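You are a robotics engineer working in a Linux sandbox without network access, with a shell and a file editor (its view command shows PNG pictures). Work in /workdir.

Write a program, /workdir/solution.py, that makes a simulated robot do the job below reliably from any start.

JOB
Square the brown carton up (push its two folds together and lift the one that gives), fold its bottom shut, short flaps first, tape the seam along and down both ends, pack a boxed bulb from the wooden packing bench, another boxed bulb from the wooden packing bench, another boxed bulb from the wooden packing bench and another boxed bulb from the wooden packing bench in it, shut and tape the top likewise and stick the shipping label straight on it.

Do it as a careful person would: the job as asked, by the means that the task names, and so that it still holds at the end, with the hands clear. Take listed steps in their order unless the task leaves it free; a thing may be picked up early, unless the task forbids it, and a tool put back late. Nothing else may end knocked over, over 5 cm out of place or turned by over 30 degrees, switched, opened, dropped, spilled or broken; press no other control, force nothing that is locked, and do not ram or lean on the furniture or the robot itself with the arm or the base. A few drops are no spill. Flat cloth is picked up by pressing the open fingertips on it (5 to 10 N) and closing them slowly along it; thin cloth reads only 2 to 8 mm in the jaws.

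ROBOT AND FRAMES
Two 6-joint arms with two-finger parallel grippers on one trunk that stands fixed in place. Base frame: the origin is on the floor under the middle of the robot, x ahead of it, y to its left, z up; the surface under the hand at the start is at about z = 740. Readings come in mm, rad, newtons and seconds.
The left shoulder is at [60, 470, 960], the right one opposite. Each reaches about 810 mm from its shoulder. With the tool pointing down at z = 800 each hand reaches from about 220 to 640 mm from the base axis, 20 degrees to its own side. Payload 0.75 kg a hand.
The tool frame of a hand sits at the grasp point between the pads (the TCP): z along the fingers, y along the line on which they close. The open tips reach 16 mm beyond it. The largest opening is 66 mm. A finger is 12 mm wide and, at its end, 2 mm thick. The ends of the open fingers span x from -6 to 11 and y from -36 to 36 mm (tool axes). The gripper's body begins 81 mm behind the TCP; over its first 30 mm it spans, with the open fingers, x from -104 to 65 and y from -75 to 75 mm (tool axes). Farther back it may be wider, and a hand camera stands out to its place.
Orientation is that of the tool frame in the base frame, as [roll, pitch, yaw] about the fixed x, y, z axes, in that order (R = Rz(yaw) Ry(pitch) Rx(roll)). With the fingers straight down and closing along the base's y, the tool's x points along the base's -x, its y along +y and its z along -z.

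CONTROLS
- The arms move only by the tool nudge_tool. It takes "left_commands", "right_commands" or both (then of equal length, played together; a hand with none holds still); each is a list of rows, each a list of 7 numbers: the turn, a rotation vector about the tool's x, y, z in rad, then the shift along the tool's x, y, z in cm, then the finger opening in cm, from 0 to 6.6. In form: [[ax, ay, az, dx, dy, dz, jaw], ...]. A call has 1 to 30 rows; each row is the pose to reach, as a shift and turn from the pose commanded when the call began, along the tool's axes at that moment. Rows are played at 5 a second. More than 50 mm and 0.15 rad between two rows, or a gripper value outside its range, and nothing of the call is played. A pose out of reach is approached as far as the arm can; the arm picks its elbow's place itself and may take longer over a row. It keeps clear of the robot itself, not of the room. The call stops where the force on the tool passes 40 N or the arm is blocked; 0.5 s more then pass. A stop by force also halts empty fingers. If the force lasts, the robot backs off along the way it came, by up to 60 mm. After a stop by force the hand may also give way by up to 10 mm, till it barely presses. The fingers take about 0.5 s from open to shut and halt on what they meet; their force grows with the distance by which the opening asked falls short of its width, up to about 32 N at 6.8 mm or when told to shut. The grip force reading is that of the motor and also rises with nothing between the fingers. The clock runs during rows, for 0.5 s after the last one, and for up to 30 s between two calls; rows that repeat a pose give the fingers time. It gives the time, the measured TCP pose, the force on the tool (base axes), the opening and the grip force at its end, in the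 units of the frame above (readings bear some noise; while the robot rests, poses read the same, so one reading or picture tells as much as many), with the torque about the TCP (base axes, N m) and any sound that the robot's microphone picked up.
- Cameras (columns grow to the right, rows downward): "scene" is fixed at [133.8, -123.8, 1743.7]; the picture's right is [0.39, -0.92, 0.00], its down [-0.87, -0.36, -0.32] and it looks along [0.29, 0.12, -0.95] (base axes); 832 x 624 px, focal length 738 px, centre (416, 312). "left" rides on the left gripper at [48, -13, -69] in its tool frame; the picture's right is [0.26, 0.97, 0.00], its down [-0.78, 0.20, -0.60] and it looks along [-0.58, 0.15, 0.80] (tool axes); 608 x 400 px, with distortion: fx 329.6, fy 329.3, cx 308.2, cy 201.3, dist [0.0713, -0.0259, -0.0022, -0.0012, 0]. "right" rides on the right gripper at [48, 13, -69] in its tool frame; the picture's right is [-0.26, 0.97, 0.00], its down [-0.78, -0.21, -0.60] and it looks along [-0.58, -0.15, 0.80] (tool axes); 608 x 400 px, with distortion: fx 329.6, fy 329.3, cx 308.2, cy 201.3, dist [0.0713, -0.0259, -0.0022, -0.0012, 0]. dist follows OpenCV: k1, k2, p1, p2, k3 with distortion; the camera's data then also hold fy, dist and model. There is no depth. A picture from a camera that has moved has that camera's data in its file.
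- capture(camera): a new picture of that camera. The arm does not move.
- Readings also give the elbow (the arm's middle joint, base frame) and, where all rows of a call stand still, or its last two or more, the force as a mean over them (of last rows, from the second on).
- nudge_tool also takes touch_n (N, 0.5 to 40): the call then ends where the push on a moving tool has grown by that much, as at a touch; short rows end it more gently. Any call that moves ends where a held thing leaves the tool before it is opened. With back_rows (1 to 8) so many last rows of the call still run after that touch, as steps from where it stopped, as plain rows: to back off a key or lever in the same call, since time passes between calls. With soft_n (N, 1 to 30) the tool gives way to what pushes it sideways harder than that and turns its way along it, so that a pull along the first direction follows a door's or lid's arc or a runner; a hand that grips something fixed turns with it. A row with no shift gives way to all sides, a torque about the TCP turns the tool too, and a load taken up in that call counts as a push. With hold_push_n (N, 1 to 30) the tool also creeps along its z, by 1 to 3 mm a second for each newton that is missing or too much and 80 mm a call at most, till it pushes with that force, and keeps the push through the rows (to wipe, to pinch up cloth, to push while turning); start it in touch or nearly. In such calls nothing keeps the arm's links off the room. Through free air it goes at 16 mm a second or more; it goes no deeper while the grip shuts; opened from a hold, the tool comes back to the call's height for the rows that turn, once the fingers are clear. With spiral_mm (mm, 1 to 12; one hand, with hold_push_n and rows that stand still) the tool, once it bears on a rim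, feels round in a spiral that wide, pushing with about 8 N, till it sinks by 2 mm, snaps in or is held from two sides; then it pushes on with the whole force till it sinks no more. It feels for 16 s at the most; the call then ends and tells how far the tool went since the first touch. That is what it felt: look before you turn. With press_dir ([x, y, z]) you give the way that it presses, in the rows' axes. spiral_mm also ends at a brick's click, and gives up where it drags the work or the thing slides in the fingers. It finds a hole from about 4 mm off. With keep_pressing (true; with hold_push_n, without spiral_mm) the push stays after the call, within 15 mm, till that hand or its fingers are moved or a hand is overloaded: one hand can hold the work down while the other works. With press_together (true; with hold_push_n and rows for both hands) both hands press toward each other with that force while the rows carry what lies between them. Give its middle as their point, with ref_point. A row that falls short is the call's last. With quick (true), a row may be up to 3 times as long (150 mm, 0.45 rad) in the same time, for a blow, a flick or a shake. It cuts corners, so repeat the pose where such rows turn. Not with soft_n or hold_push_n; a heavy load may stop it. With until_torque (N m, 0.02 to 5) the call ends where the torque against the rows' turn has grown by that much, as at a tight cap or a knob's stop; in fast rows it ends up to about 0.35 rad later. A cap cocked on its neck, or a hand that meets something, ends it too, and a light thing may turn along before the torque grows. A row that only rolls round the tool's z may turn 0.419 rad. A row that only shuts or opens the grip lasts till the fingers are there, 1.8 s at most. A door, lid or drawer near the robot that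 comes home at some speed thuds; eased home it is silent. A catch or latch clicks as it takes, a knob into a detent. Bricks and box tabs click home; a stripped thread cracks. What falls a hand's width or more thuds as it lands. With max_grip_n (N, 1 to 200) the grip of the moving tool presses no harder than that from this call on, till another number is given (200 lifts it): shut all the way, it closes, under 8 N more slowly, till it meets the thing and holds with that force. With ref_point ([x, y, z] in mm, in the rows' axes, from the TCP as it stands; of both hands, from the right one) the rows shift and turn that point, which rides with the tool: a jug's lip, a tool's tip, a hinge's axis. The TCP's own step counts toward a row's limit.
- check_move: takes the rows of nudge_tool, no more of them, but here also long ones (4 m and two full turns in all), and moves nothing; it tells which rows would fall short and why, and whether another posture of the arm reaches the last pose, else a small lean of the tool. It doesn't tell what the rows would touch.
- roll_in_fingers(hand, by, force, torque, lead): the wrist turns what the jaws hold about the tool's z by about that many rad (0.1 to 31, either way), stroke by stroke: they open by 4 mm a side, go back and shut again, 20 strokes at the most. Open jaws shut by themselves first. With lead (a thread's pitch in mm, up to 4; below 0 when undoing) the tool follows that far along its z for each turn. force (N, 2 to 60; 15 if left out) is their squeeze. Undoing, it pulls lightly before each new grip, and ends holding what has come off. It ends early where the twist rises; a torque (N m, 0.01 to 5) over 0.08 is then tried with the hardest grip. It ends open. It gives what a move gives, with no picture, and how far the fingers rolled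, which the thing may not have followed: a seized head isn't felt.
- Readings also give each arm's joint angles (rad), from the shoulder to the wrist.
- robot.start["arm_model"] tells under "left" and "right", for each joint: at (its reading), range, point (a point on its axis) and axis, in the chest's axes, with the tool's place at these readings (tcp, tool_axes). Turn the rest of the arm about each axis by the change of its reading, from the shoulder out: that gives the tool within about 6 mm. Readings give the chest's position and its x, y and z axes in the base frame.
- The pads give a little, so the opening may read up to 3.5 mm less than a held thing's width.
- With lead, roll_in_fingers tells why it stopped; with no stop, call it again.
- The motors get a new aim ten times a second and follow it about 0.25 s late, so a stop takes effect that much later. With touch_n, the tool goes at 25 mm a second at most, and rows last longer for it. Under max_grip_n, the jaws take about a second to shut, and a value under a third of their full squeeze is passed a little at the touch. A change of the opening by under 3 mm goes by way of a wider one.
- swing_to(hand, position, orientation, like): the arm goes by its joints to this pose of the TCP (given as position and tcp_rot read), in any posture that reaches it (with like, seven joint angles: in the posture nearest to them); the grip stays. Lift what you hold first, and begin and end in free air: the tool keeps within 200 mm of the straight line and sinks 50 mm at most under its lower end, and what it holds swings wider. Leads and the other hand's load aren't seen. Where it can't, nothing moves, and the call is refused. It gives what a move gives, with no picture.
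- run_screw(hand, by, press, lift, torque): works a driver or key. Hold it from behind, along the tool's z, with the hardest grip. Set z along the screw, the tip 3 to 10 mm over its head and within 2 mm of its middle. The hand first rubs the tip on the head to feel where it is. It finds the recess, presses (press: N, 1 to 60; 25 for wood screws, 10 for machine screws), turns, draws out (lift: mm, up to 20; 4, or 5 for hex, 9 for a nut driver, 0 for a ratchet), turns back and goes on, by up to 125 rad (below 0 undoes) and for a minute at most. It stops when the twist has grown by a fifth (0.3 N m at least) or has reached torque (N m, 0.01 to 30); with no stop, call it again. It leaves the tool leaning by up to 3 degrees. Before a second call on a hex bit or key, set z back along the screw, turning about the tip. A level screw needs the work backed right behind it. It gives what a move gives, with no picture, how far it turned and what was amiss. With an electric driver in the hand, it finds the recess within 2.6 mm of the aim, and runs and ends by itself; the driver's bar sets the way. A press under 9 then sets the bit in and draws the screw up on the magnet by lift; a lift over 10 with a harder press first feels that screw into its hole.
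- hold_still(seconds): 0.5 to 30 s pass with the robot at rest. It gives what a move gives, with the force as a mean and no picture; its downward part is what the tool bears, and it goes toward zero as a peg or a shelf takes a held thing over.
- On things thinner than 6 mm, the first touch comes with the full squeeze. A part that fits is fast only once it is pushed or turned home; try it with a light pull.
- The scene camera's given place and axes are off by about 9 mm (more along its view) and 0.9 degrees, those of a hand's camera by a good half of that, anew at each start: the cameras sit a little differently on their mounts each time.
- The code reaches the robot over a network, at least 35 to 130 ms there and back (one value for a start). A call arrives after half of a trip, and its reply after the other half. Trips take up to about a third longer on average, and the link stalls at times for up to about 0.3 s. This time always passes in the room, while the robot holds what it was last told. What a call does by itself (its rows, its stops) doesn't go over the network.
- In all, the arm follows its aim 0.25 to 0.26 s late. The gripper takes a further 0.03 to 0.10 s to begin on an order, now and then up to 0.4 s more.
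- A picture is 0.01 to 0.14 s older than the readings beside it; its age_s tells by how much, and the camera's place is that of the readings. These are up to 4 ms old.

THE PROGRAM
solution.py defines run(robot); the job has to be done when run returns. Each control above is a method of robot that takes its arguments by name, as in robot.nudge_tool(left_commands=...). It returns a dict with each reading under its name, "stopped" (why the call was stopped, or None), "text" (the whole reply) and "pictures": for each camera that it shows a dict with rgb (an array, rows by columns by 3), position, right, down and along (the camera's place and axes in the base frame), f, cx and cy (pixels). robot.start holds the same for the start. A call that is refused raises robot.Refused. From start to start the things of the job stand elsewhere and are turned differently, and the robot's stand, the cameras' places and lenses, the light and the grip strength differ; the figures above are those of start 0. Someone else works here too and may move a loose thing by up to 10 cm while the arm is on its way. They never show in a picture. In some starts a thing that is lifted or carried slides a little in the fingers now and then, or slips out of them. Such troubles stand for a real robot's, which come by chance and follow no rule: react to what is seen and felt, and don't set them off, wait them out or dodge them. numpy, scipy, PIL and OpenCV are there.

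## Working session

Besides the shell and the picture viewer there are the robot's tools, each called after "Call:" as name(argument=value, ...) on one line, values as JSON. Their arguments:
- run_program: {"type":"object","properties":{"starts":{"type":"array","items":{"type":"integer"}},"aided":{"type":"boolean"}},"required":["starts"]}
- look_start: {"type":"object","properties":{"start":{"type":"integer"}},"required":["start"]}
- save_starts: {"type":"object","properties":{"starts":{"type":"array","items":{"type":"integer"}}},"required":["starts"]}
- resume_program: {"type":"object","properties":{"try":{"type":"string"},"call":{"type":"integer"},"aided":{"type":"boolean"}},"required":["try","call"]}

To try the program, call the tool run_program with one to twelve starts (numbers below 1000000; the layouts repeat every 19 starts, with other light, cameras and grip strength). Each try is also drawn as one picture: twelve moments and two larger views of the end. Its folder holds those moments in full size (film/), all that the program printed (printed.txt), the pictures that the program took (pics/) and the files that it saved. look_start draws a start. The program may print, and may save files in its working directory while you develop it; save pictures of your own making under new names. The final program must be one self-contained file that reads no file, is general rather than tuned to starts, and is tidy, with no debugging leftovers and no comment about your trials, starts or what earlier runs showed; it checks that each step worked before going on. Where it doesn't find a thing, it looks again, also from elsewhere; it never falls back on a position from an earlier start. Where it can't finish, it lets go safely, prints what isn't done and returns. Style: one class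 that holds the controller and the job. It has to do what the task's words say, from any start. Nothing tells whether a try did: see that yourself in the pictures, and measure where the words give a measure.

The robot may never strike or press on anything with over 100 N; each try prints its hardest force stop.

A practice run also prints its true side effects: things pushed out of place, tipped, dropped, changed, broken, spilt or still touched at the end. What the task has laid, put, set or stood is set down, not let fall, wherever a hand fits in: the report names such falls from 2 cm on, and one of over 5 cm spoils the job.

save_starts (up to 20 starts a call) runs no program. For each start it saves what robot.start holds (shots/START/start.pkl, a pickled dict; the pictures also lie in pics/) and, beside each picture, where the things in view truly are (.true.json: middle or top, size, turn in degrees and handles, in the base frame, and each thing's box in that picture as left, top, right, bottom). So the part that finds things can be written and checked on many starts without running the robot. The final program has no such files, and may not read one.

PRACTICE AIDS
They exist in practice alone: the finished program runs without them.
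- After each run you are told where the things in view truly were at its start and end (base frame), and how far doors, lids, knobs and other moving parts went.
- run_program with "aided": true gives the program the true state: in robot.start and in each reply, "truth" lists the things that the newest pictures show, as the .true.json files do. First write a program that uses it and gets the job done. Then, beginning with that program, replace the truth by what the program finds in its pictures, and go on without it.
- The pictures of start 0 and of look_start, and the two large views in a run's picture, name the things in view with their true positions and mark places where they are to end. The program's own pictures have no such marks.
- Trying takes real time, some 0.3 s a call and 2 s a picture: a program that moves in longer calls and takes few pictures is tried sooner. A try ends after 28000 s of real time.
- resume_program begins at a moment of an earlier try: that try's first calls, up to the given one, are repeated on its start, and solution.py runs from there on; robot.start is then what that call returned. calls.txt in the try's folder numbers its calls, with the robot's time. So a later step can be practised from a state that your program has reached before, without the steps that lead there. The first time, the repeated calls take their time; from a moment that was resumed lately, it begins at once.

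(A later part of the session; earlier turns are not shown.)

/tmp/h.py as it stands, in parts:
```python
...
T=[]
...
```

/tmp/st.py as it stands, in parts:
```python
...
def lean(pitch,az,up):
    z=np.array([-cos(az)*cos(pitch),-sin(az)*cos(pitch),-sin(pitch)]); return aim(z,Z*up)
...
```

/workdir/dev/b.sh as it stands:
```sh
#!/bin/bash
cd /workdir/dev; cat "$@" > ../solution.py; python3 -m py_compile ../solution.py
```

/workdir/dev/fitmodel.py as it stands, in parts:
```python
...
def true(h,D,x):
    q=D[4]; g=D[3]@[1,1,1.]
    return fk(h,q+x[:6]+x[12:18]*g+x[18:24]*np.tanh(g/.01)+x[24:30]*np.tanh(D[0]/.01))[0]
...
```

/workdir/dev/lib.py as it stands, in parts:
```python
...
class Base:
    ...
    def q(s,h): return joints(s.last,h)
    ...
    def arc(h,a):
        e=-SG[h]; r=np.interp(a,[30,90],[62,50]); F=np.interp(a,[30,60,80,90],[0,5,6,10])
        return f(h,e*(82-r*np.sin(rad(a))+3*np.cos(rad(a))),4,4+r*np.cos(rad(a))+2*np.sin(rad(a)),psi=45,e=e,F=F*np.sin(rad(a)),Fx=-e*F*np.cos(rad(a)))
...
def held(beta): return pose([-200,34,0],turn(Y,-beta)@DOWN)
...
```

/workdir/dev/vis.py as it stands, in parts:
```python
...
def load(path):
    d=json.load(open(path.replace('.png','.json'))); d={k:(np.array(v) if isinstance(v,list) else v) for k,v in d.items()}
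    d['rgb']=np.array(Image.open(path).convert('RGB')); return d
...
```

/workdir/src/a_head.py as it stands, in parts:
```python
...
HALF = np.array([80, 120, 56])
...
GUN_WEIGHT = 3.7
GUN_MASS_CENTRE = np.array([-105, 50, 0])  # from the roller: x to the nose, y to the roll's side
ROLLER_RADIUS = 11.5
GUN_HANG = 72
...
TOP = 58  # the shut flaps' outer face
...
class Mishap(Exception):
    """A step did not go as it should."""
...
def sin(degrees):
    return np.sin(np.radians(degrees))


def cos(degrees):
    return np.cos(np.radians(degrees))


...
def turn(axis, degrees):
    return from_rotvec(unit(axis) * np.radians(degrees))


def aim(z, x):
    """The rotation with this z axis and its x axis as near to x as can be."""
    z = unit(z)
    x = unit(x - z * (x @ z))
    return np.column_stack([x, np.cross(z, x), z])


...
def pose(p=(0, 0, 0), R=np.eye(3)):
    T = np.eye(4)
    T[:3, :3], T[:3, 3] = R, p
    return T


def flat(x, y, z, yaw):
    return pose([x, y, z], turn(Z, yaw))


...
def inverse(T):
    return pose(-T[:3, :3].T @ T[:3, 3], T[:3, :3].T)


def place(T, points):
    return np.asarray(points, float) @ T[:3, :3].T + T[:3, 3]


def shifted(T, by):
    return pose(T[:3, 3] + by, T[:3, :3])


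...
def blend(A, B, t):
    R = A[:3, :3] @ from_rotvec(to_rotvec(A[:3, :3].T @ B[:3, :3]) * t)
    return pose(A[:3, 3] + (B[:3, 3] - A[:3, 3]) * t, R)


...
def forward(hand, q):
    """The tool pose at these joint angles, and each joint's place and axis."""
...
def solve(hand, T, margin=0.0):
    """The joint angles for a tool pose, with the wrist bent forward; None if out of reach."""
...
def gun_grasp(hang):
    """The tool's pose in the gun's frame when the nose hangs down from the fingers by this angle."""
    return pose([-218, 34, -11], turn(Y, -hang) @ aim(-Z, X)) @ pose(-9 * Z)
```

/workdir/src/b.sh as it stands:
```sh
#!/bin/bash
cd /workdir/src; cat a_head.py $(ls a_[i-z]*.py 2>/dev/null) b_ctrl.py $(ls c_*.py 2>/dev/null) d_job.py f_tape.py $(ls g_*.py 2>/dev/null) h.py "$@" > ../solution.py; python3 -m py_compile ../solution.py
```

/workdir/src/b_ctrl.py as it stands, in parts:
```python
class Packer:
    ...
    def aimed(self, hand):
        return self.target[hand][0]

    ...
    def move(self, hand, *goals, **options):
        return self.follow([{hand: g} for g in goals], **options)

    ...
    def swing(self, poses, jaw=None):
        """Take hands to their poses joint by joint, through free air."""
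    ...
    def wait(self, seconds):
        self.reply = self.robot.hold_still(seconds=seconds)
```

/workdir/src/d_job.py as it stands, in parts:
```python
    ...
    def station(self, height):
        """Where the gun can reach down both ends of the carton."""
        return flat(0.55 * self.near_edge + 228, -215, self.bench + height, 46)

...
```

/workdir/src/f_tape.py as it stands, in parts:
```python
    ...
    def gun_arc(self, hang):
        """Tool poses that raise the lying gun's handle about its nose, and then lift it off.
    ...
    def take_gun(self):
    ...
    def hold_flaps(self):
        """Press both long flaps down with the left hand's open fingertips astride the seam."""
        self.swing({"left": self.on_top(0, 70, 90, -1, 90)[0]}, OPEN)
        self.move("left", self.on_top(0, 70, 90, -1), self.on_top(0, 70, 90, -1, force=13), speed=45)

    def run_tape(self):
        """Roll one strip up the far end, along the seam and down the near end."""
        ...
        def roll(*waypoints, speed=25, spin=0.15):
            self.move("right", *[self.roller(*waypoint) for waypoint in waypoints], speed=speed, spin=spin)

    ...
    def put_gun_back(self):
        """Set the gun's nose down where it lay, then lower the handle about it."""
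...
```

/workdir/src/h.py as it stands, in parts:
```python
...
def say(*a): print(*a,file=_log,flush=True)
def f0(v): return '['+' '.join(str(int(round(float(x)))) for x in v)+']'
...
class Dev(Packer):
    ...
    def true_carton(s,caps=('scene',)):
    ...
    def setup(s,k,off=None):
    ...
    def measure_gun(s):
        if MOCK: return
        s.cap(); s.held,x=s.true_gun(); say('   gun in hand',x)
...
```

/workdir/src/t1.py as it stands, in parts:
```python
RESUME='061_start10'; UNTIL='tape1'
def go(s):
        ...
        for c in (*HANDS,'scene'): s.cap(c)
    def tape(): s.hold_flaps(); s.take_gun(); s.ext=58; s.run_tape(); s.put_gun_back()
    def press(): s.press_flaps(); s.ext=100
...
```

```bash
cd /workdir; grep -n "gun in hand\|c \[" runs/060_start10/log.txt | cut -c1-170; grep -n "take_gun\|run_tape" runs/060_start10/log.txt | head -12 | cut -c1-170; ls runs/060_start10; grep -n "218\|GUN_HANG" runs/060_start10/solution.py; diff <(sed -n '/def gun_arc/,/def roller/p' runs/060_start10/solution.py) <(sed -n '/def gun_arc/,/def roller/p' solution.py); sed -n '/^def go/,$p' runs/060_start10/solution.py
```

```text
2:   gun in hand [  73.89   -0.29   -0.05 -227.54   33.38  -10.08]
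4:   c [-3 0 0] -0.3 roller [6 -137 2] hang,pry,twist [75 -8 0] at [-229 34 -10] lean 91
7:   c [-2 3 3] -0.2 roller [8 -136 46] hang,pry,twist [75 -8 0] at [-230 34 -10] lean 80
10:   c [-2 0 0] -0.2 roller [9 -111 69] hang,pry,twist [75 -6 1] at [-229 37 -10] lean 74
11:   c [-2 0 0] -0.2 roller [7 -111 69] hang,pry,twist [75 -6 0] at [-230 35 -10] lean 74
14:   c [-3 1 0] -0.0 roller [3 -72 69] hang,pry,twist [74 -6 -1] at [-230 34 -11] lean 74
16:   c [-3 1 0] -0.0 roller [3 98 68] hang,pry,twist [74 -6 0] at [-230 34 -11] lean 71
19:   c [-3 1 0] -0.0 roller [3 156 59] hang,pry,twist [75 1 1] at [-231 33 -11] lean 79
20:   c [-3 1 0] -0.0 roller [6 133 56] hang,pry,twist [75 1 0] at [-231 33 -12] lean 56
22:   c [-3 1 0] -0.0 roller [12 135 49] hang,pry,twist [76 9 0] at [-232 33 -12] lean 56
24:   c [-2 0 0] -0.2 roller [9 136 -1] hang,pry,twist [76 9 0] at [-232 33 -11] lean 43
26:   c [-2 0 0] -0.0 roller [7 141 3] hang,pry,twist [74 8 -3] at [-232 32 -12] lean 61
calls.txt
film
film.png
log.txt
pics
printed.txt
solution.py
states.pkl
35:GUN_HANG = 72
164:    return pose([-218, 34, -11], turn(Y, -hang) @ aim(-Z, X)) @ pose(-9 * Z)
350:        self.held = gun_grasp(GUN_HANG)
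351:        arc = self.gun_arc(GUN_HANG)
383:        self.held = gun_grasp(GUN_HANG - 10)
15c15
<         raise RuntimeError("the tape gun is out of reach")
---
>         raise Mishap("the tape gun is out of reach")
def goal(T, force=(0, 0, 0), jaw=None, point=None):
    """A tool pose, the force that the tool exerts there (at point, else the TCP), and the jaw."""
    lever = np.zeros(3) if point is None else (point - T[:3, 3]) / 1000
    return T, np.r_[force, np.cross(lever, force)], jaw


def forward(hand, q):
    """The tool pose at these joint angles, and each joint's place and axis."""
    roll = -SIDE[hand] * Z
    T = pose([60, 470 * SIDE[hand], 960])
    points, axes = [], []
    for angle, axis, link in zip(q, (roll, Y, Y, roll, Y, roll), LINKS):
        points.append(T[:3, 3])
        axes.append(T[:3, :3] @ axis)
        R = from_rotvec(axis * angle)
        T = T @ pose(R @ link, R)
    return T, np.array(points), np.array(axes)


def solve(hand, T, margin=0.0):
    """The joint angles for a tool pose, with the wrist bent forward; None if out of reach."""
    side = SIDE[hand]
    wrist = T[:3, 3] - LINKS[4:, 2].sum() * T[:3, 2] - [60, 470 * side, 960]
    upper, fore, crank = np.linalg.norm(LINKS[1]), 300, np.arctan2(LINKS[1, 0], LINKS[1, 2])
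    bend = (wrist @ wrist - upper ** 2 - fore ** 2) / (2 * upper * fore)
    if abs(bend) > 1:
        return None
    bend, heading = np.arccos(bend), np.arctan2(wrist[1], wrist[0])
    lift = np.arctan2(np.hypot(*wrist[:2]), wrist[2]) - crank
    lift -= np.arctan2(fore * np.sin(bend), upper + fore * np.cos(bend))
    M = (from_rotvec(Z * heading) @ from_rotvec(Y * (lift + bend + crank))).T @ T[:3, :3]
    q = np.array([-side * heading, lift, bend + crank, -side * np.arctan2(M[1, 2], M[0, 2]),
                  np.arccos(np.clip(M[2, 2], -1, 1)), -side * np.arctan2(M[2, 1], -M[2, 0])])
    fits = (q > JOINT_LOW + margin).all() and (q < JOINT_HIGH - margin).all()
    return q if fits and bend > 2 * margin and q[4] > margin else None


def gun_grasp(hang):
    """The tool's pose in the gun's frame when the nose hangs down from the fingers by this angle."""
    return pose([-218, 34, -11], turn(Y, -hang) @ aim(-Z, X)) @ pose(-9 * Z)


class Packer:
    """The controller of both arms and the job."""

    def __init__(self, robot):
        self.robot = robot
        self.reply = robot.start
        self.offset = {h: np.zeros(6) for h in HANDS}  # true minus read joint angles
        self.mount = {c: np.eye(4) for c in (*HANDS, "scene")}  # each camera's true place on its mount
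        self.slack = {h: np.zeros(6) for h in HANDS}  # the side from which friction holds each joint
        self.load = {h: None for h in HANDS}  # weight and centre of what a hand carries
        self.jaw = {h: OPEN for h in HANDS}
        self.sent, self.target, self.angles = {}, {}, {}
        self.heard = []

    # ------------------------------------------------------------------ the arms

    def read_pose(self, hand):
        R = Rotation.from_euler("xyz", self.reply[hand + "_tcp_rot"]).as_matrix()
        return pose(self.reply[hand + "_position"], R)

    def read_angles(self, hand):
        q = solve(hand, self.read_pose(hand))
        return np.delete(self.reply[hand + "_joint angles"], 2) if q is None else q

    def tool(self, hand):
        """Where the tool truly is."""
        return forward(hand, self.read_angles(hand) + self.offset[hand])[0]

    def aimed(self, hand):
        return self.target[hand][0]

    def opening(self, hand):
        return self.reply[hand + "_opening"]

    def synchronise(self, hand):
        """Command the pose in which the arm stands, so that the commanded pose is known again."""
        q = self.read_angles(hand) + self.offset[hand]
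        self.angles[hand], self.slack[hand] = q, np.zeros(6)
        self.target[hand] = goal(forward(hand, q)[0])
        self.sent[hand] = T = self.command(hand, q, np.zeros(6))
        self.reply = self.robot.swing_to(
            hand=hand, position=T[:3, 3].tolist(), like=list(self.reply[hand + "_joint angles"]),
            orientation=Rotation.from_matrix(T[:3, :3]).as_euler("xyz").tolist())

    def command(self, hand, q, wrench):
        """The pose to command so that the soft joints come to q and the tool exerts the wrench."""
        T, points, axes = forward(hand, q)
        if self.load[hand] is not None:
            weight, centre = self.load[hand]
            wrench = wrench + goal(T, weight * Z, point=place(T, centre))[1]
        torque = np.cross(axes, T[:3, 3] - points) @ wrench[:3] / 1000 + axes @ wrench[3:]
        lever = np.zeros(6)
        for mass, joints in ((points[2], 2), (points[4], 4), (place(T, -100 * Z), 6)):
            lever[:joints] += (np.cross(mass - points, -Z) * axes).sum(1)[:joints] / 1000
        self.slack[hand] = np.clip(self.slack[hand] + (q - self.angles[hand]) / 0.004, -1, 1)
        self.angles[hand] = q
        lead = torque / STIFFNESS + FRICTION * self.slack[hand] - SAG * lever
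        return forward(hand, q - self.offset[hand] + lead)[0]

    def play(self, steps, **options):
        """Play steps, each a goal for every moving hand, five a second. False if they were stopped."""
        hands = list(steps[0])
        angles = [{h: solve(h, step[h][0]) for h in hands} for step in steps]
        if any(q is None for step in angles for q in step.values()):
            raise RuntimeError("a pose is out of reach")
        rows, last = [], self.sent
        for step, q in zip(steps, angles):
            poses = {h: self.command(h, q[h], step[h][1]) for h in hands}
            self.target.update(step)
            self.jaw.update({h: step[h][2] for h in hands if step[h][2] is not None})
            count = int(max(max(np.divide(apart(last[h], poses[h]), (48, 0.145))) for h in hands)) + 1
            rows += [{h: (blend(last[h], poses[h], (k + 1) / count), self.jaw[h]) for h in hands}
                     for k in range(count)]
            last = poses
        for first in range(0, len(rows), 30):
            if not self.send(rows[first:first + 30], options):
                for hand in hands:
                    self.synchronise(hand)
                return False
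        return True

    def send(self, rows, options):
        commands = {}
        for hand in rows[0]:
            steps = [(inverse(self.sent[hand]) @ row[hand][0], row[hand][1]) for row in rows]
            commands[hand + "_commands"] = [
                np.r_[to_rotvec(D[:3, :3]), D[:3, 3] / 10, jaw / 10].tolist() for D, jaw in steps]
            self.sent[hand] = rows[-1][hand][0]
        self.reply = self.robot.nudge_tool(**commands, **options)
        self.heard += [line for line in self.reply["text"].splitlines() if "heard: " in line]
        return not self.reply["stopped"] and "hand out of reach" not in self.reply["text"]

    def follow(self, waypoints, speed=170, spin=0.55, **options):
        """Go in straight lines through waypoints, each a pose or goal for every moving hand."""
        steps, last = [], self.target
        for waypoint in waypoints:
            goals = {h: g if isinstance(g, tuple) else goal(g) for h, g in waypoint.items()}
            seconds = max(max(*np.divide(apart(last[h][0], g[0]), (speed, spin)),
                              np.linalg.norm(g[1][:3] - last[h][1][:3]) / 15) for h, g in goals.items())
            count = max(1, int(np.ceil(seconds * 5)))
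            steps += [{h: (blend(last[h][0], T, t), last[h][1] + (wrench - last[h][1]) * t, jaw)
                       for h, (T, wrench, jaw) in goals.items()} for t in np.arange(1, count + 1) / count]
            last = goals
        return self.play(steps, **options)

    def move(self, hand, *goals, **options):
        return self.follow([{hand: g} for g in goals], **options)

    def together(self, *makers, **options):
        """Move both hands; each maker gives the next goal of a hand."""
        return self.follow([{h: make(h) for h in HANDS} for make in makers], **options)

    def swing(self, poses, jaw=None):
        """Take hands to their poses joint by joint, through free air."""
        ends = {h: solve(h, T) for h, T in poses.items()}
        if any(q is None for q in ends.values()):
            raise RuntimeError("a pose is out of reach")
        count = max(2, int(max(np.abs(q - self.angles[h]).max() for h, q in ends.items()) / 0.15))
        return self.follow([{h: goal(forward(h, self.angles[h] + (q - self.angles[h]) * t)[0], jaw=jaw)
                             for h, q in ends.items()} for t in np.arange(1, count + 1) / count],
                           speed=230, spin=0.7)

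    def grip(self, hand, jaw, force=200):
        self.play([{hand: (*self.target[hand][:2], jaw)}] * 3, max_grip_n=force)
        return self.opening(hand)

    def wait(self, seconds):
        self.reply = self.robot.hold_still(seconds=seconds)

    # ------------------------------------------------------------------ moving the carton

    def park(self, *hands):
        self.swing({h: pose([300, 420 * SIDE[h], 1000], DOWN) for h in hands or HANDS})

    def on_end_wall(self, hand, carton, hold, gap=0, force=0):
        """The goal of a hand whose open fingertips press on its end wall of the carton."""
        spot, lean, pitch = hold
        out = SIDE[hand] * Y
        R = aim(-out * cos(pitch) - lean * sin(pitch), -lean)
        point = spot + out * (HALF[1] + CARD / 2 + 6 * sin(pitch) + gap)
        return goal(carton @ tips_at(point, R), carton[:3, :3] @ -out * force, OPEN)

    def carry(self, path, hold):
        """Clamp the carton between the hands by its end walls and take it along a path of poses."""
        def hands(carton, gap=0, force=0, up=0):
            return lambda h: self.on_end_wall(h, shifted(carton, up * Z), hold, gap, force)

        self.swing({h: hands(path[0], 35, up=70)(h)[0] for h in HANDS}, jaw=OPEN)
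        self.together(hands(path[0], 25))
        self.together(hands(path[0], 2), hands(path[0], 0, SQUEEZE), speed=40)
        self.together(*[hands(carton, 0, SQUEEZE) for carton in path[1:-1]], speed=90, spin=0.4)
        self.together(hands(path[-1], 0, SQUEEZE, -2), hands(path[-1], 0, 0, -1), hands(path[-1], 15), speed=30)
        self.together(hands(path[-1], 25), hands(path[-1], 35, up=70))

    def shift_carton(self, to):
        start = self.carton
        path = [shifted(blend(start, to, t), 14 * Z) for t in np.linspace(0, 1, 5)]
        self.carry([start, *path, to], (10 * Z, Z, 55))
        self.carton = to

    def station(self):
        """Where the gun can reach down both ends of the carton."""
        return flat(0.55 * self.near_edge + 228, -215, self.carton[2, 3], 46)

    # ------------------------------------------------------------------ the tape gun

    def gun_arc(self, hang):
        """Tool poses that raise the lying gun's handle about its nose, and then lift it off.

        The hand is twisted a little against the handle where the wrist would be at its stop.
        """
        nose = pose([ROLLER_RADIUS, 0, -29])
        guns = [self.gun @ nose @ pose(R=turn(Y, angle)) @ inverse(nose) for angle in np.linspace(0, hang, 8)]
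        points = [place(gun, place(self.held, 9 * Z)) + 9 * Z for gun in guns]
        for twist in sorted(range(-14, 15), key=abs):
            R = (self.gun @ gun_grasp(0))[:3, :3] @ turn(Z, twist)
            arc = [pose(p, R) for p in (*points, points[-1] + 50 * Z)]
            angles = [solve("right", T, 0.07) for T in arc]
            if all(q is not None for q in angles) and np.ptp([q[5] for q in angles]) < 1:
                return arc
        raise RuntimeError("the tape gun is out of reach")

    def take_gun(self):
        self.held = gun_grasp(GUN_HANG)
        arc = self.gun_arc(GUN_HANG)
        self.swing({"right": shifted(arc[0], 130 * Z)}, jaw=50)
        self.move("right", arc[0], speed=80)
        self.grip("right", 0)
        self.load["right"] = GUN_WEIGHT / 2, np.zeros(3)
        self.move("right", *arc[1:-1], speed=80)
        self.load["right"] = GUN_WEIGHT, place(inverse(self.held), GUN_MASS_CENTRE)
        self.move("right", arc[-1], speed=80)

    def roller(self, y, z, lean, force=(0, 0), play=0):
        """The goal that has the roller at (y, z) in the carton's middle plane, pushing with force.

        A push turns the handle to one end of its play (-1 or 1), so the hand turns ahead by as much.
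        """
        gun = self.carton @ pose([0, y, z], aim(-X, -Y * cos(lean) - Z * sin(lean)))
        T, wrench, jaw = goal(gun @ self.held, self.carton[:3, 1:3] @ force, point=gun[:3, 3])
        return pose(T[:3, 3], turn(gun[:3, 2], HANDLE_PLAY * play) @ T[:3, :3]), wrench, jaw

    def on_top(self, x, y, heading, camera, up=0, force=0):
        """The goal of the left hand with its open fingertips on the shut flaps."""
        back = cos(heading) * X + sin(heading) * Y
        R = aim(-back * cos(37) - Z * sin(37), camera * Z)
        return goal(self.carton @ tips_at([x, y, TOP + 3 + up], R), -force * Z, OPEN)

    def run_tape(self):
        """Roll one strip up the far end, along the seam and down the near end."""
        end, low, r = HALF[1] + CARD / 2, TOP - TAPE_LEG, ROLLER_RADIUS
        on_far, on_top, on_near = ((WALL_PRESS, 0), -1), ((0, -TOP_PRESS), -1), ((-WALL_PRESS, 0), 1)

        def roll(*waypoints, speed=25, spin=0.15):
            self.move("right", *[self.roller(*waypoint) for waypoint in waypoints], speed=speed, spin=spin)

        self.held = gun_grasp(GUN_HANG - 10)
        self.swing({"right": self.roller(-end - 35, TOP - 15, 88)[0]})
        self.measure_gun()
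        roll((-end - 25, low, 92), speed=60)
        roll((-end - r, low, 92), (-end - r, low, 92, *on_far))
        self.check()
        roll((-end - r, TOP - 14, 90, *on_far), (-end - r, TOP - 2, 80, *on_far))
        self.check()
        roll((-end - r + 2, TOP + 8, 76, (4.5, -0.5), -1), (-end - 3, TOP + r + 2, 74, (1, -1), -1),
             (-end + 8, TOP + r + 1, 74, (1, -2), -1), speed=10)
        self.check()
        roll((-end + 9, TOP + r, 74, *on_top), speed=8)
        self.check(1)
        roll((-70, TOP + r, 74, *on_top), speed=35)
        self.move("left", self.on_top(0, 70, 90, -1), self.on_top(0, 70, 90, -1, 50), speed=60)
        self.swing({"left": self.on_top(68, 92, 35, 1, 40)[0]})
        self.move("left", self.on_top(56, 74, 35, 1, 15), speed=80)
        self.move("left", self.on_top(56, 74, 35, 1), self.on_top(56, 74, 35, 1, force=12), speed=30)
        self.check(1)
        roll((end - 10, TOP + r, 72, *on_top), speed=35)
        self.check(1)
        roll((end, TOP + r, 72, *on_top), (end + 6, TOP + r - 2, 72, (0, -4), -1), speed=8)
        self.check()
        roll((end + r + 3, TOP + 2, 70, (0, 0), -1), (end + r + 4, TOP - 2, 56, (0, 0), 0.3), speed=30, spin=0.25)
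        self.check()
        roll((end + r, TOP - 5, 54, (-1, 0), 0.6), (end + r, TOP - 5, 54, *on_near), speed=15)
        self.check()
        roll((end + r, TOP - 23, 42, *on_near), (end + r, low, 40, *on_near))
        self.check()
        roll((end + r, low, 60, (-4.5, 0), 1), spin=0.2)
        self.check()
        roll((end + r + 12, low, 62), (end + r + 10, TOP + r + 12, 76), speed=50, spin=0.3)
        self.move("left", self.on_top(56, 74, 35, 1), self.on_top(56, 74, 35, 1, 60), speed=60)
        self.park("left")
        roll((-end - 35, TOP + r + 20, 76), speed=150)

    def put_gun_back(self):
        """Set the gun's nose down where it lay, then lower the handle about it."""
        arc = self.gun_arc(np.degrees(np.arctan2(self.held[0, 2], -self.held[2, 2])))
        self.swing({"right": arc[-1]})
        self.move("right", arc[-2], speed=50)
        self.load["right"] = GUN_WEIGHT / 2, np.zeros(3)
        self.move("right", *arc[-3::-1], speed=70)
        self.load["right"] = None
        self.grip("right", 50)
        self.move("right", shifted(arc[0], 130 * Z), speed=100)

# ======================= development harness =======================
import pickle, os, sys, traceback
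np.set_printoptions(precision=2,suppress=True,linewidth=200)
MOCK=os.getcwd().startswith('/tmp/mock')
_log=sys.stdout if MOCK else open('log.txt','w')
def say(*a): print(*a,file=_log,flush=True)
def f0(v): return '['+' '.join(str(int(round(float(x)))) for x in v)+']'
def hand_points(j):
    P=[]
    for z in (16,0,-25,-50,-80):
        for s in (1,-1):
            for x in (-6,min(6+(16-z)*.34,30)): P.append([x,s*(j/2+2+min((16-z)*.42,25)),z])
    P+=[[x,y,z] for x in (-35,35) for y in (-75,-35,0,35,75) for z in (-81,-105)]
    P+=[[x,y,z] for x in (-104,-70) for y in (-25,25) for z in (-95,-135)]+[[65,y,z] for y in (-30,30) for z in (-69,-120)]
    P+=[[35*cos(a),35*sin(a),z] for a in range(0,360,60) for z in (-150,-200,-235)]
    return np.array(P)
def boxdist(T,half,P):
    d=np.abs(place(inverse(T),P))-half
    return (np.linalg.norm(np.maximum(d,0),axis=1)+np.minimum(d.max(1),0)).min()
class Dev(Packer):
    QUIET=False; WATCH=('brown carton','shipping label'); AIDED=False
    def __init__(s,robot):
        super().__init__(robot); s.truth={}; s.shown={}; s.states={}; s.tr=[]; s.note(robot.start); s.calls=0
    def keep(s,name=None):
        s.states[round(s.reply['time'],1)]=pickle.dumps({k:v for k,v in s.__dict__.items() if k not in('robot','reply','states','shown','tr','shots') and not k.startswith('_')})
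        pickle.dump(s.states,open('states.pkl','wb'))
    def resume(s,name):
        S=pickle.load(open(f'/workdir/runs/{name}/states.pkl','rb')); s.states={k:v for k,v in S.items() if k<=s.reply['time']+.05}
        s.__dict__.update(pickle.loads(s.states[max(s.states)])); s.note(s.reply)
        if MOCK: s.robot.T=dict(s.sent); s.robot.q={h:solve(h,s.sent[h]) for h in HANDS}; s.reply=s.robot.reply()
    def note(s,r):
        s.tr=r.get('truth',[])
        for t in s.tr:
            if t['name']!='boxed bulb': s.truth[t['name'].replace('brown carton ','')]=t
    def show(s):
        o=[]
        for t in s.tr:
            n=t['name'].replace('brown carton ','')
            if 'now' in t: o.append(f"{''.join(w[0] for w in n.split())}={t['now']:.0f}")
            elif n in s.WATCH: o.append(f"{n.split()[-1]}{f0(t['centre'])}y{t['yaw']:.0f}t{t['tilt']}")
        key=lambda x:x.split('=')[0].split('[')[0]; o=[x.replace('=-0','=0') for x in sorted(o)]
        new=[x for x in o if s.shown.get(key(x))!=x and key(x) not in('rw','bw')]; s.shown.update({key(x):x for x in o})
        if new and not MOCK: say('   T:',' '.join(new))
    def obstacles(s):
        e=getattr(s,'near_edge',240)
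        return {'plat':(pose([0,0,800]),[160,420,90]),'bench':(pose([e+300,0,640]),[300,900,100])}
    def play(s,steps,**kw):
        for h in steps[0]:
            for i,st in enumerate(steps):
                if solve(h,st[h][0]) is None: say('UNREACHABLE',h,i,len(steps),f0(st[h][0][:3,3]),st[h][0][:3,2],'wrist',np.linalg.norm(place(st[h][0],-200*Z)-[60,470*SIDE[h],960]).round()); break
        if MOCK:
            o=[]
            for h in steps[0]:
                Q=np.array([solve(h,st[h][0]) for st in steps if solve(h,st[h][0]) is not None]).reshape(-1,6)
                if len(Q) and (np.abs(np.diff(Q,axis=0)).max(initial=0)>.5 or (Q-JOINT_LOW).min()<.12 or (JOINT_HIGH-Q).min()<.12 or Q[:,4].min()<.2 or Q[:,2].min()<.45): o.append(f'{h} joints {Q.min(0)} {Q.max(0)}')
                P=np.vstack([place(st[h][0],hand_points(st[h][2] if st[h][2] is not None else s.jaw[h])) for st in steps])
                for n,(T,half) in s.obstacles().items():
                    d=boxdist(T,np.array(half),P)
                    if d<8: o.append(f'{h} {n} {d:.0f}')
            if len(steps[0])==2 or True:
                d=min(np.linalg.norm(place(st.get('left',s.target['left'])[0],hand_points(66))[:,None]-place(st.get('right',s.target['right'])[0],hand_points(66)),axis=2).min() for st in steps)
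                if d<35: o.append(f'hands {d:.0f}')
            if o: say('  !',s.where(),'; '.join(o))
        return super().play(steps,**kw)
    def where(s):
        st=[f for f in traceback.extract_stack() if f.name not in('play','follow','move','together','send','swing','where','grip','<module>','run','_run_code')]
        return f'{st[-1].name}:{st[-1].lineno}' if st else ''
    def send(s,rows,options):
        ok=super().send(rows,options); L=s.reply; s.note(L)
        if not MOCK and not (s.QUIET and ok):
            say(f"t{L['time']:.1f} {s.where()} "+' | '.join(f"{h[0]} {f0(s.tool(h)[:3,3])} e{f0(s.tool(h)[:3,3]-s.aimed(h)[:3,3])} F{f0(L[h+'_ft_force'])} j{L[h+'_opening']}" for h in rows[0]))
            s.show()
        if L['stopped']: say('   STOP',L['stopped'][:120])
        for l in L['text'].split('\n'):
            if l and l!=L["stopped"] and not l.startswith(('left_','right_','time','chest','left joints allow','right joints allow','stops so far')): say('   >>',l[:200])
        s.keep(); return ok
    def cap(s,c='scene'):
        r=s.robot.capture(camera=c); s.note(r); s.show(); return r['pictures'][c]
    def true_carton(s):
        if MOCK: return s.carton
        s.cap(); l,r=(np.array(s.truth[n+' wall']['centre']) for n in HANDS); d=l-r; c=(l+r)/2
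        yaw=np.degrees(np.arctan2(d[1],d[0]))-90
        return flat(*c,wrap(yaw-yaw_of(s.carton),180)+yaw_of(s.carton))
    def true_gun(s):
        t=s.truth['red tape gun']; T=s.tool('right')
        mk=lambda x:pose(x[3:],turn(X,x[2])@turn(Z,x[1])@gun_grasp(x[0])[:3,:3])
        def f(x):
            G=T@inverse(mk(x))
            return np.r_[place(G,[-142,51,0])-t['centre'],place(G,HANDLE)-t['handles'][0],np.degrees(np.arccos(G[2,2]))-t['tilt'],x[2]*.3,(x[4]-33)*.2]
        r=least_squares(f,[70,0,0,-220,34,0])
        return mk(r.x),r.x
    def measure_gun(s):
        if MOCK: return
        s.cap(); s.held,x=s.true_gun(); say('   gun in hand',x)
    def check(s,top=0):
        if MOCK: return
        B=s.true_carton(); H,x=s.true_gun(); G=inverse(B)@s.tool('right')@inverse(H)
        say('   c',f0(place(inverse(s.carton),B[:3,3])),round(yaw_of(B)-yaw_of(s.carton),1),'roller',f0(G[:3,3]),'hang,pry,twist',f0(x[:3]),'at',f0(H[:3,3]),'lean',round(np.degrees(np.arctan2(-G[2,0],-G[1,0]))))
        if top and G[2,3]<62: raise RuntimeError('roller not on top')
HANDLE=np.array([-236,34,0])
def run(robot):
    s=Dev(robot)
    try: go(s)
    except RuntimeError as e: say('ABORT',e); say(traceback.format_exc()[-600:]); print('ABORT',e)
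def camT(h):
    g=SIDE[h]; R=np.column_stack([[.26*g,.97,0],[-.78,.2*g,-.6],[-.58,.15*g,.8]]); U,_,V=np.linalg.svd(R)
    return pose([48,-13*g,-69],U@V)
def _view(s,h,eye,target):
    z=unit(np.array(target,float)-eye); R=aim(z,np.cross(Z,z))
    for a in sorted(range(-180,180,15),key=abs):
        T=pose(eye,R@turn(Z,a))@inverse(camT(h))
        if solve(h,T,.1) is not None: s.swing({h:T},jaw=66); return s.cap(h)
    say('no view')
Dev.view=_view
def go(s):
    s.resume('059_start10'); s.QUIET=True
    G=flat(424,-448,769,5); s.gun=G@pose([142,-51,0])
    s.take_gun()
    s.run_tape(); s.put_gun_back(); s.park(); s.cap(); say(s.truth.get('red tape gun'))
    for h,y in (('left',1),('right',-1)):
        s.view(h,place(s.carton,[-60*y if y>0 else -120,y*260,130]),place(s.carton,[0,y*120,30]))
```

```bash
cd /workdir/src; python3 - <<'E'
s=open('f_tape.py').read()
s=s.replace("""        self.held = gun_grasp(GUN_HANG - 10)
        self.swing({"right": self.roller(-end - 35, TOP - 15, 88)[0]})
        self.measure_gun()
""","")
s=s.replace("""    def roller(self""",'''    def hang(self):
        return np.degrees(np.arctan2(self.held[0, 2], -self.held[2, 2]))

    def fetch_gun(self):
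        """Bring the gun to the carton's far end, taking it anew if it hangs too steeply for the wrist."""
        for _ in range(3):
            self.take_gun()
            self.held = gun_grasp(GUN_HANG - 10)
            self.swing({"right": self.roller(-HALF[1] - 37, TOP - 15, 88)[0]}, pace=0.6)
            self.measure_gun()
            if 52 < self.hang() < 78:
                return
            self.put_gun_back()
        raise Mishap("the tape gun does not stay put in the fingers")

    def roller(self''')
s=s.replace("arc = self.gun_arc(np.degrees(np.arctan2(self.held[0, 2], -self.held[2, 2])))","arc = self.gun_arc(self.hang())")
s=s.replace('self.swing({"right": arc[-1]})','self.swing({"right": arc[-1]}, pace=0.6)')
s=s.replace('''        self.move("right", arc[-1], speed=80)
''','''        self.move("right", arc[-1], speed=80)
        self.measure_gun()
''')
s=s.replace("pose([0, y, z], aim(-X","pose([-3, y, z], aim(-X")
open('f_tape.py','w').write(s)
s=open('b_ctrl.py').read()
s=s.replace("def swing(self, poses, jaw=None):","def swing(self, poses, jaw=None, pace=1):").replace("speed=230, spin=0.7)","speed=230 * pace, spin=0.7 * pace)")
open('b_ctrl.py','w').write(s)
s=open('t1.py').read()
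s=s.replace("s.hold_flaps(); s.take_gun(); s.ext=58; s.run_tape()","s.hold_flaps(); s.ext=58; s.carton=s.true_carton(); s.fetch_gun(); s.run_tape()").replace("'061_start10'; UNTIL='tape1'","'066_start10'; UNTIL='pack3'")
open('t1.py','w').write(s)
E
sed -i 's/GUN_HANG = 72/GUN_HANG = 68/' a_head.py
./b.sh t1.py; python3 ../dev/mock.py 10 | grep -v '^=='; grep -n " 30[0-2]\.[0-9] s" ../runs/066_start10/calls.txt
```

```text
  ! run_tape:656 left carton 8
  ! spread_flaps:564 hands 29
  ! carry:469 left plat 7
  ! carry:470 left plat 3
  ! run_tape:656 left carton 6
mock done 299 calls 899 s
129:129 301.4 s nudge_tool
130:130 301.5 s capture
131:131 301.7 s capture
132:132 302.0 s capture
```

Call:
resume_program(try="066_start10", call=132, aided=true)

```text
start 10: the program ran to its end; ended at 739 s after 182 calls; force stops 0; side effects: none; picture: runs/067_start10/film.png
truly, at the start (base frame, mm): brown carton middle [390.0, -40.0, 742.0], turned -90.0 degrees; boxed bulb middle [467.0, 173.0, 764.0], turned 148.0 degrees; brown carton inside top [340.0, -40.0, 823.0], turned -90.0 degrees; boxed bulb middle [309.0, 265.0, 764.0], turned -4.0 degrees; boxed bulb middle [435.0, 264.0, 764.0], turned 5.0 degrees; boxed bulb middle [303.0, 170.0, 764.0], turned 3.0 degrees; shipping label middle [575.0, 215.0, 815.0], turned -90.0 degrees; brown carton left bottom flap middle [298.0, 0.0, 748.0], turned to 0.0 degrees (shut 90.0, open 0.0); brown carton front bottom flap middle [294.0, -40.0, 742.0], turned to 0.0 degrees (shut 90.0, open 0.0); label feeder middle [601.0, 215.0, 777.0], turned -90.0 degrees; brown carton left wall middle [390.0, 0.0, 748.0], turned to 2.0 degrees (shut 90.0, open 0.0); brown carton back bottom flap middle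 [294.0, -200.0, 751.0], turned to 0.0 degrees (shut 90.0, open 0.0); brown carton back wall middle [390.0, -200.0, 751.0], turned to 178.0 degrees (shut 90.0, open 0.0); brown carton left top flap middle [482.0, 0.0, 748.0], turned to 0.0 degrees (shut 90.0, open 0.0); brown carton front top flap middle [486.0, -40.0, 742.0], turned to 0.0 degrees (shut 90.0, open 0.0); brown carton back top flap middle [486.0, -200.0, 751.0], turned to 0.0 degrees (shut 90.0, open 0.0)
truly, at the end (base frame, mm): brown carton middle [451.0, 5.0, 797.0], turned -93.0 degrees; boxed bulb middle [328.0, -42.0, 771.0], turned 88.0 degrees; brown carton inside top [369.0, 9.0, 748.0], turned -93.0 degrees; boxed bulb middle [421.0, 59.0, 771.0], turned -91.0 degrees; boxed bulb middle [413.0, -50.0, 771.0], turned -96.0 degrees; boxed bulb middle [335.0, 64.0, 771.0], turned -93.0 degrees; shipping label middle [575.0, 215.0, 815.0], turned -90.0 degrees; brown carton left top flap middle [376.0, 131.0, 890.0], turned to 0.0 degrees (shut 90.0, open 0.0); brown carton right top flap middle [363.0, -111.0, 890.0], turned to 1.2 degrees (shut 90.0, open 0.0); brown carton left wall middle [375.0, 131.0, 797.0], turned to 90.0 degrees (shut 90.0, open 0.0); brown carton right wall middle [363.0, -112.0, 797.0], turned to 90.0 degrees (shut 90.0, open 0.0); red tape gun middle [429.0, -442.0, 769.0], turned 10.0 degrees; brown carton back top flap middle [273.0, 15.0, 891.0], turned to -20.4 degrees (shut 90.0, open 0.0); brown carton front top flap middle [466.0, 4.0, 891.0], turned to -21.8 degrees (shut 90.0, open 0.0); brown carton left bottom flap middle [373.0, 91.0, 745.0], turned to 89.7 degrees (shut 90.0, open 0.0); brown carton right bottom flap middle [365.0, -72.0, 745.0],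 turned to 89.7 degrees (shut 90.0, open 0.0)
truly, parts that move: brown carton left bottom flap turns from 90 (shut) to 0 (open) degrees: 0 at the start, 0 to 96.5 on the way, 89.7 at the end; brown carton front bottom flap turns from 90 (shut) to 0 (open) degrees: 0 at the start, 0 to 90.3 on the way, 90 at the end; brown carton left wall turns from 90 (shut) to 0 (open) degrees: 2 at the start, 2 to 90.2 on the way, 90 at the end; brown carton back bottom flap turns from 90 (shut) to 0 (open) degrees: 0 at the start, 0 to 90.3 on the way, 90 at the end; brown carton back wall turns from 90 (shut) to 0 (open) degrees: 178 at the start, 89.8 to 178 on the way, 90 at the end; brown carton left top flap turns from 90 (shut) to 0 (open) degrees: 0 at the start, 0 to 0 on the way, 0 at the end; brown carton front top flap turns from 90 (shut) to 0 (open) degrees: 0 at the start, -43 to 3.3 on the way, -21.8 at the end; brown carton back top flap turns from 90 (shut) to 0 (open) degrees: 0 at the start, -41 to 0.8 on the way, -20.4 at the end
```

```bash
cd /workdir; cat runs/067_start10/log.txt | grep -v "heard: rip" | cut -c1-200 | tail -90
```

```text
== tape1 302.0
   T: bbf=90 btf=0 carton[306 -274 876]y-44t90 fbf=90 ftf=1 label[575 215 815]y-90t0 lbf=90 ltf=0 lw=90 rbf=90
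   gun in hand [  56.39   -0.02   -0.21 -226.06   32.99  -11.51]
   T: carton[304 -276 876]y-44t90 ftf=3
   gun in hand [  83.32   -0.33    0.34 -228.51   33.89  -10.88]
   T: carton[304 -275 876]y-44t90 ftf=2
   gun in hand [  67.46   -0.12    0.2  -230.08   32.85  -13.94]
   gun in hand [  76.27   -0.19    0.39 -230.46   33.59  -12.26]
   c [-2 0 0] 0.1 roller [6 -136 2] hang,pry,twist [78 -8 0] at [-231 34 -13] lean 91
   T: carton[302 -273 879]y-44t90
   c [-2 4 0] 0.0 roller [5 -137 51] hang,pry,twist [78 -9 0] at [-231 34 -13] lean 79
   T: carton[304 -275 876]y-44t90
   c [-2 1 0] 0.0 roller [4 -109 69] hang,pry,twist [77 -6 0] at [-232 35 -12] lean 75
   c [-2 1 0] 0.0 roller [6 -110 69] hang,pry,twist [78 -6 0] at [-232 35 -13] lean 74
   T: btf=-1
   c [-2 1 0] 0.0 roller [0 -71 69] hang,pry,twist [77 -6 0] at [-231 34 -13] lean 74
   c [-2 1 0] 0.0 roller [-1 109 68] hang,pry,twist [77 -6 0] at [-232 35 -13] lean 72
   c [-2 0 0] 0.1 roller [-2 159 57] hang,pry,twist [77 1 -1] at [-232 33 -13] lean 80
   c [-2 0 0] 0.1 roller [4 133 57] hang,pry,twist [77 1 1] at [-233 33 -14] lean 55
   c [-1 0 0] 0.0 roller [9 136 52] hang,pry,twist [79 8 -1] at [-233 33 -14] lean 55
   c [-1 0 0] 0.0 roller [8 135 -1] hang,pry,twist [79 9 0] at [-235 33 -14] lean 42
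   >> heard: snap
   T: carton[305 -275 876]y-44t90
   c [-1 0 0] 0.0 roller [7 141 3] hang,pry,twist [78 8 -3] at [-234 33 -15] lean 60
   carton [362 -216 876] 45.9 moved [-0.6 -1.5  0.1] z 876.0 res 2.2 ['left', 'right', 'back']
== back 495.2
   T: carton[288 13 876]y-90t90 rtf=1
   carton [370 13 876] -0.1 moved [-8.2 -1.7 -0.1] z 876.0 res 1.8 ['right', 'left']
== roll2 510.9
   T: carton[371 14 905]y-91t180 ftf=0
   carton [371 14 822] -0.9 moved [-7.  -0.7 -0.9] z 823.2 res 2.0 ['left', 'right']
== roll3 539.3
   T: btf=1 carton[451 14 797]y-90t90
   carton [370 15 798] -0.3 moved [-8.5 -0.5 -0.3] z 797.0 res 1.8 ['left', 'right']
== spread 569.3
   spread_flaps:568 l e[-10 -14 9] F[-8 1 4] j0.0 | r e[14 -2 8] F[6 3 4] j0.0
   T: btf=-41 carton[452 3 797]y-93t90 ftf=-43
   T: btf=-20 carton[451 5 797]y-93t90 ftf=-22
   carton [369 10 798] -3.0 moved [-0.2 -5.  -2.7] z 797.0 res 2.0 ['right', 'left']
== pack0 585.7
   carton [369 10 798] -3.0 moved [-0. -0.  0.] z 797.0 res 2.0 ['left', 'right']
== pack1 624.6
   carton [369 10 798] -3.0 moved [-0. -0.  0.] z 797.0 res 2.0 ['left', 'right']
== pack2 664.1
   carton [369 10 798] -3.0 moved [-0. -0. -0.] z 797.0 res 2.0 ['left', 'right']
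== pack3 701.1
   carton [369 10 798] -3.0 moved [-0. -0.  0.] z 797.0 res 2.0 ['left', 'right']
```

```bash
cd /workdir/src; cat > t3.py <<'E'
def go(s):
    s.setup(10); s.carton=s.station(136)
    for gun in (s.gun,flat(569,-522,769,30)@pose([100,-51,0]),flat(424,-548,769,-25)@pose([142,-51,0])):
      s.gun=gun
      try: s.take_gun()
      except Mishap as e: say(e); continue
      s.held=gun_grasp(58); A=s.aimed('right'); B=s.roller(-HALF[1] - 37, TOP - 15, 88)[0]; qa,qb=solve('right',A),solve('right',B); say(qa,qb)
      for name,P in (('joint',[forward('right',qa+(qb-qa)*t)[0] for t in np.linspace(0,1,9)]),('cart',[blend(A,B,t) for t in np.linspace(0,1,9)])):
        say(name,[(round(np.degrees(np.arctan2(-T[2,2],-T[2,0]))),round(np.degrees(np.arcsin(T[2,1]))),round((T@inverse(gun_grasp(68)))[2,3]),solve('right',T) is not None) for T in P])
      say([f0((T@inverse(gun_grasp(68)))[:3,3]) for T in P])
E
./b.sh t3.py; python3 ../dev/mock.py 10
```

```text
  ! take_gun:592 right carton -51
[0.03 0.32 1.28 0.   1.54 2.98] [ 0.16  0.02  1.36  0.31  1.29 -0.67]
joint [(90, 0, 812, True), (94, 0, 832, True), (97, 4, 856, True), (97, 10, 877, True), (93, 16, 893, True), (84, 19, 902, True), (73, 18, 907, True), (64, 10, 911, True), (58, -2, 920, True)]
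cart [(90, 0, 812, True), (88, -5, 822, True), (85, -9, 833, True), (80, -12, 844, True), (75, -13, 856, True), (69, -12, 870, True), (65, -10, 885, True), (61, -7, 902, True), (58, -2, 920, True)]
['[606 -473 812]', '[590 -469 822]', '[571 -458 833]', '[551 -442 844]', '[532 -421 856]', '[516 -394 870]', '[505 -364 885]', '[498 -332 902]', '[497 -299 920]']
the tape gun is out of reach
[-0.29  0.32  1.27  0.    1.55 -2.98] [ 0.16  0.02  1.36  0.31  1.29 -0.67]
joint [(90, 0, 812, True), (92, -3, 827, True), (92, -8, 841, True), (89, -12, 852, True), (85, -15, 862, True), (78, -16, 872, True), (70, -14, 884, True), (63, -9, 899, True), (58, -2, 920, True)]
cart [(90, 0, 812, True), (87, -4, 821, True), (83, -6, 832, True), (79, -8, 843, True), (75, -9, 856, True), (70, -9, 869, True), (65, -8, 885, True), (61, -5, 902, True), (58, -2, 920, True)]
['[561 -670 812]', '[543 -634 821]', '[527 -594 832]', '[513 -549 843]', '[502 -502 856]', '[494 -452 869]', '[491 -401 885]', '[492 -349 902]', '[497 -299 920]']
mock done 14 calls 48 s
```

```bash
cd /workdir/src; python3 - <<'E'
s=open('f_tape.py').read()
a=s.index("    def gun_arc"); b=s.index("    def roller(")
s=s[:a]+'''    def gun_arc(self, hang):
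        """Tool poses that raise the lying gun's handle about its nose, and then lift it off.

        The nose is first dragged nearer where the arm would not reach, and the hand is twisted a
        little against the handle where the wrist would be at its stop.
        """
        nose, grip = pose([ROLLER_RADIUS, 0, -29]), place(self.held, 9 * Z)
        for drag in range(0, 181, 30):
            guns = [self.gun @ pose(-drag * X * (angle > 0)) @ nose @ pose(R=turn(Y, angle)) @ inverse(nose)
                    for angle in np.linspace(0, hang, 8)]
            points = [place(gun, grip) + 9 * Z for gun in guns]
            for twist in sorted(range(-14, 15), key=abs):
                R = (self.gun @ gun_grasp(0))[:3, :3] @ turn(Z, twist)
                arc = [pose(p, R) for p in (*points, points[-1] + 50 * Z)]
                angles = [solve("right", T, 0.07) for T in arc]
                if all(q is not None and q[2] > 0.75 for q in angles) and np.ptp([q[5] for q in angles]) < 1:
                    return arc
        raise Mishap("the tape gun is out of reach")

    def take_gun(self):
        self.held = gun_grasp(GUN_HANG)
        arc = self.gun_arc(GUN_HANG)
        self.swing({"right": shifted(arc[0], 130 * Z)}, jaw=50)
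        self.move("right", arc[0], speed=80)
        self.grip("right", 0)
        self.load["right"] = GUN_WEIGHT / 2, np.zeros(3)
        self.move("right", *arc[1:-1], speed=80)
        self.load["right"] = GUN_WEIGHT, place(inverse(self.held), GUN_MASS_CENTRE)
        self.move("right", arc[-1], speed=80)

    def hang(self):
        return np.degrees(np.arctan2(self.held[0, 2], -self.held[2, 2]))

    def settle_gun(self):
        """Bring the gun to the carton's far end and tilt the hand till it hangs as the wrist needs."""
        plumb = GUN_HANG - 10
        for attempt in range(6):
            self.held = gun_grasp(plumb)
            self.swing({"right": self.roller(-HALF[1] - 40, TOP - 5, 88)[0]}, pace=0.7)
            self.wait(1)
            self.measure_gun()
            if 54 < self.hang() < 77:
                return
            plumb = np.clip(plumb + (9 if self.hang() < GUN_HANG else -9), 30, 90)
        raise Mishap("the tape gun hangs askew in the fingers")

'''+s[b:]
s=s.replace('self.swing({"right": arc[-1]}, pace=0.6)','self.swing({"right": arc[-1]}, pace=0.7)')
open('f_tape.py','w').write(s)
s=open('t1.py').read()
s=s.replace("s.fetch_gun()","s.take_gun(); s.settle_gun()").replace("'066_start10'; UNTIL='pack3'","'067_start10'; UNTIL='tape2'")
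open('t1.py','w').write(s)
E
cat > t3.py <<'E'
def go(s):
    s.setup(10); s.ext=0
    for e in (240,290):
      s.near_edge=e
      for hgt in (136,58):
        s.carton=s.station(hgt); o=[]
        for p in (90,80,70,58,49,40,31):
            s.held=gun_grasp(p); T=s.roller(-HALF[1] - 40, TOP - 5, 88)[0]; q=solve('right',T,.05); o.append((p,q is not None, f0((T@inverse(gun_grasp(85)))[:3,3])))
        say(o)
    for gun in (flat(569,-522,769,30),flat(569,-522,769,0),flat(569,-522,769,-30),flat(424,-548,769,-25),flat(424,-620,769,25),flat(424,-448,769,-5),flat(500,-620,769,-25)):
      s.gun=gun@pose([142,-51,0]); s.held=gun_grasp(68)
      try: a=s.gun_arc(68); say(f0(a[0][:3,3]),f0(a[1][:3,3]),f0(a[-1][:3,3]),solve('right',a[-1]))
      except Mishap as e: say(e); continue
E
./b.sh t3.py; python3 ../dev/mock.py 10; ./b.sh t1.py;  python3 ../dev/mock.py 10 | grep -v '^=='; tail -2 ../runs/067_start10/calls.txt; python3 - <<'E'
import json
T=json.load(open('/workdir/shots/10/pics/000_scene.true.json'))['things']
for t in T:
    if 'label' in t['name'] or t['name']=='brown carton' or 'inside' in t['name']: print(t)
E
```

```text
[(90, False, '[460 -342 931]'), (80, True, '[486 -315 929]'), (70, True, '[512 -287 934]'), (58, True, '[542 -256 948]'), (49, True, '[563 -234 964]'), (40, True, '[581 -214 985]'), (31, True, '[597 -196 1010]')]
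[(90, True, '[460 -342 853]'), (80, True, '[486 -315 851]'), (70, True, '[512 -287 856]'), (58, True, '[542 -256 870]'), (49, True, '[563 -234 886]'), (40, True, '[581 -214 907]'), (31, True, '[597 -196 932]')]
[(90, False, '[487 -342 931]'), (80, True, '[514 -315 929]'), (70, True, '[540 -287 934]'), (58, True, '[570 -256 948]'), (49, True, '[590 -234 964]'), (40, True, '[608 -214 985]'), (31, True, '[624 -196 1010]')]
[(90, True, '[487 -342 853]'), (80, True, '[514 -315 851]'), (70, True, '[540 -287 856]'), (58, True, '[570 -256 870]'), (49, True, '[590 -234 886]'), (40, True, '[608 -214 907]'), (31, True, '[624 -196 932]')]
[512 -575 767] [439 -617 805] [572 -540 1019] [-0.14  0.61  0.8   0.    1.73  2.48]
[493 -539 767] [409 -539 805] [563 -539 1019] [-0.14  0.56  0.89  0.    1.69  2.97]
[495 -499 767] [422 -457 805] [555 -534 1019] [-0.13  0.52  0.96  0.    1.66 -2.75]
[348 -531 767] [354 -534 805] [493 -599 1019] [-0.29  0.32  1.27  0.    1.55 -2.98]
[362 -668 767] [368 -665 805] [508 -600 1019] [-0.28  0.38  1.19  0.    1.58  2.42]
[347 -458 767] [353 -459 805] [506 -472 1019] [-0.01  0.3   1.3   0.    1.54 -2.97]
[424 -603 767] [402 -593 805] [542 -658 1019] [-0.37  0.61  0.8   0.    1.73 -2.97]
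mock done 2 calls 6 s
  ! run_tape:659 left carton 8
  ! spread_flaps:564 hands 29
  ! carry:469 left plat 7
  ! carry:470 left plat 3
  ! run_tape:659 left carton 6
mock done 301 calls 899 s
313 738.6 s capture
314 738.7 s capture
{'name': 'brown carton', 'centre': [390.0, -40.0, 742.0], 'size': [240.0, 111.0, 4.0], 'yaw': -90.0, 'tilt': 0, 'foot_top_z': [740.0, 743.0]}
{'name': 'brown carton inside', 'top': [340.0, -40.0, 823.0], 'size': [228.0, 148.0], 'yaw': -90.0}
{'name': 'shipping label', 'centre': [575.0, 215.0, 815.0], 'size': [76.0, 114.0, 0.0], 'yaw': -90.0, 'tilt': 0, 'foot_top_z': [814.0, 816.0], 'box': [328, 149, 404, 232]}
{'name': 'label feeder', 'centre': [601.0, 215.0, 777.0], 'size': [120.0, 118.0, 75.0], 'yaw': -90.0, 'tilt': 0, 'foot_top_z': [740.0, 815.0], 'box': [323, 131, 423, 235]}
```

```bash
cd /workdir/src; python3 - <<'E'
s=open('f_tape.py').read()
s=s.replace('''"""Bring the gun to the carton's far end and tilt the hand till it hangs as the wrist needs."""
        plumb = GUN_HANG - 10
''','''"""Hold the gun beside the carton and tilt the hand till the gun hangs as the wrist needs."""
        plumb = GUN_HANG - 10
        beside = pose([self.near_edge + 180, -400, self.bench + 170], self.upright_gun(0, 0, 90)[:3, :3])
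''')
s=s.replace('''            self.held = gun_grasp(plumb)
            self.swing({"right": self.roller(-HALF[1] - 40, TOP - 5, 88)[0]}, pace=0.7)
''','''            self.swing({"right": beside @ gun_grasp(plumb)}, pace=0.7)
''').replace("30, 90)","30, 80)")
s=s.replace('''    def roller(self''','''    def upright_gun(self, y, z, lean):
        """The gun with its roller at (y, z) in the carton's middle plane and its handle raised by lean."""
        return self.carton @ pose([-3, y, z], aim(-X, -Y * cos(lean) - Z * sin(lean)))

    def roller(self''')
s=s.replace("        gun = self.carton @ pose([-3, y, z], aim(-X, -Y * cos(lean) - Z * sin(lean)))\n","        gun = self.upright_gun(y, z, lean)\n")
s=s.replace("        roll((-end - 25, low, 92), speed=60)","        roll((-end - 30, TOP - 15, 90), (-end - 25, low, 92), speed=70)")
open('f_tape.py','w').write(s)
E
./b.sh t1.py;  python3 ../dev/mock.py 10 | grep -v '^=='
```

```text
  ! run_tape:663 left carton 8
  ! spread_flaps:564 hands 29
  ! carry:469 left plat 7
  ! carry:470 left plat 3
  ! run_tape:663 left carton 6
mock done 301 calls 901 s
```

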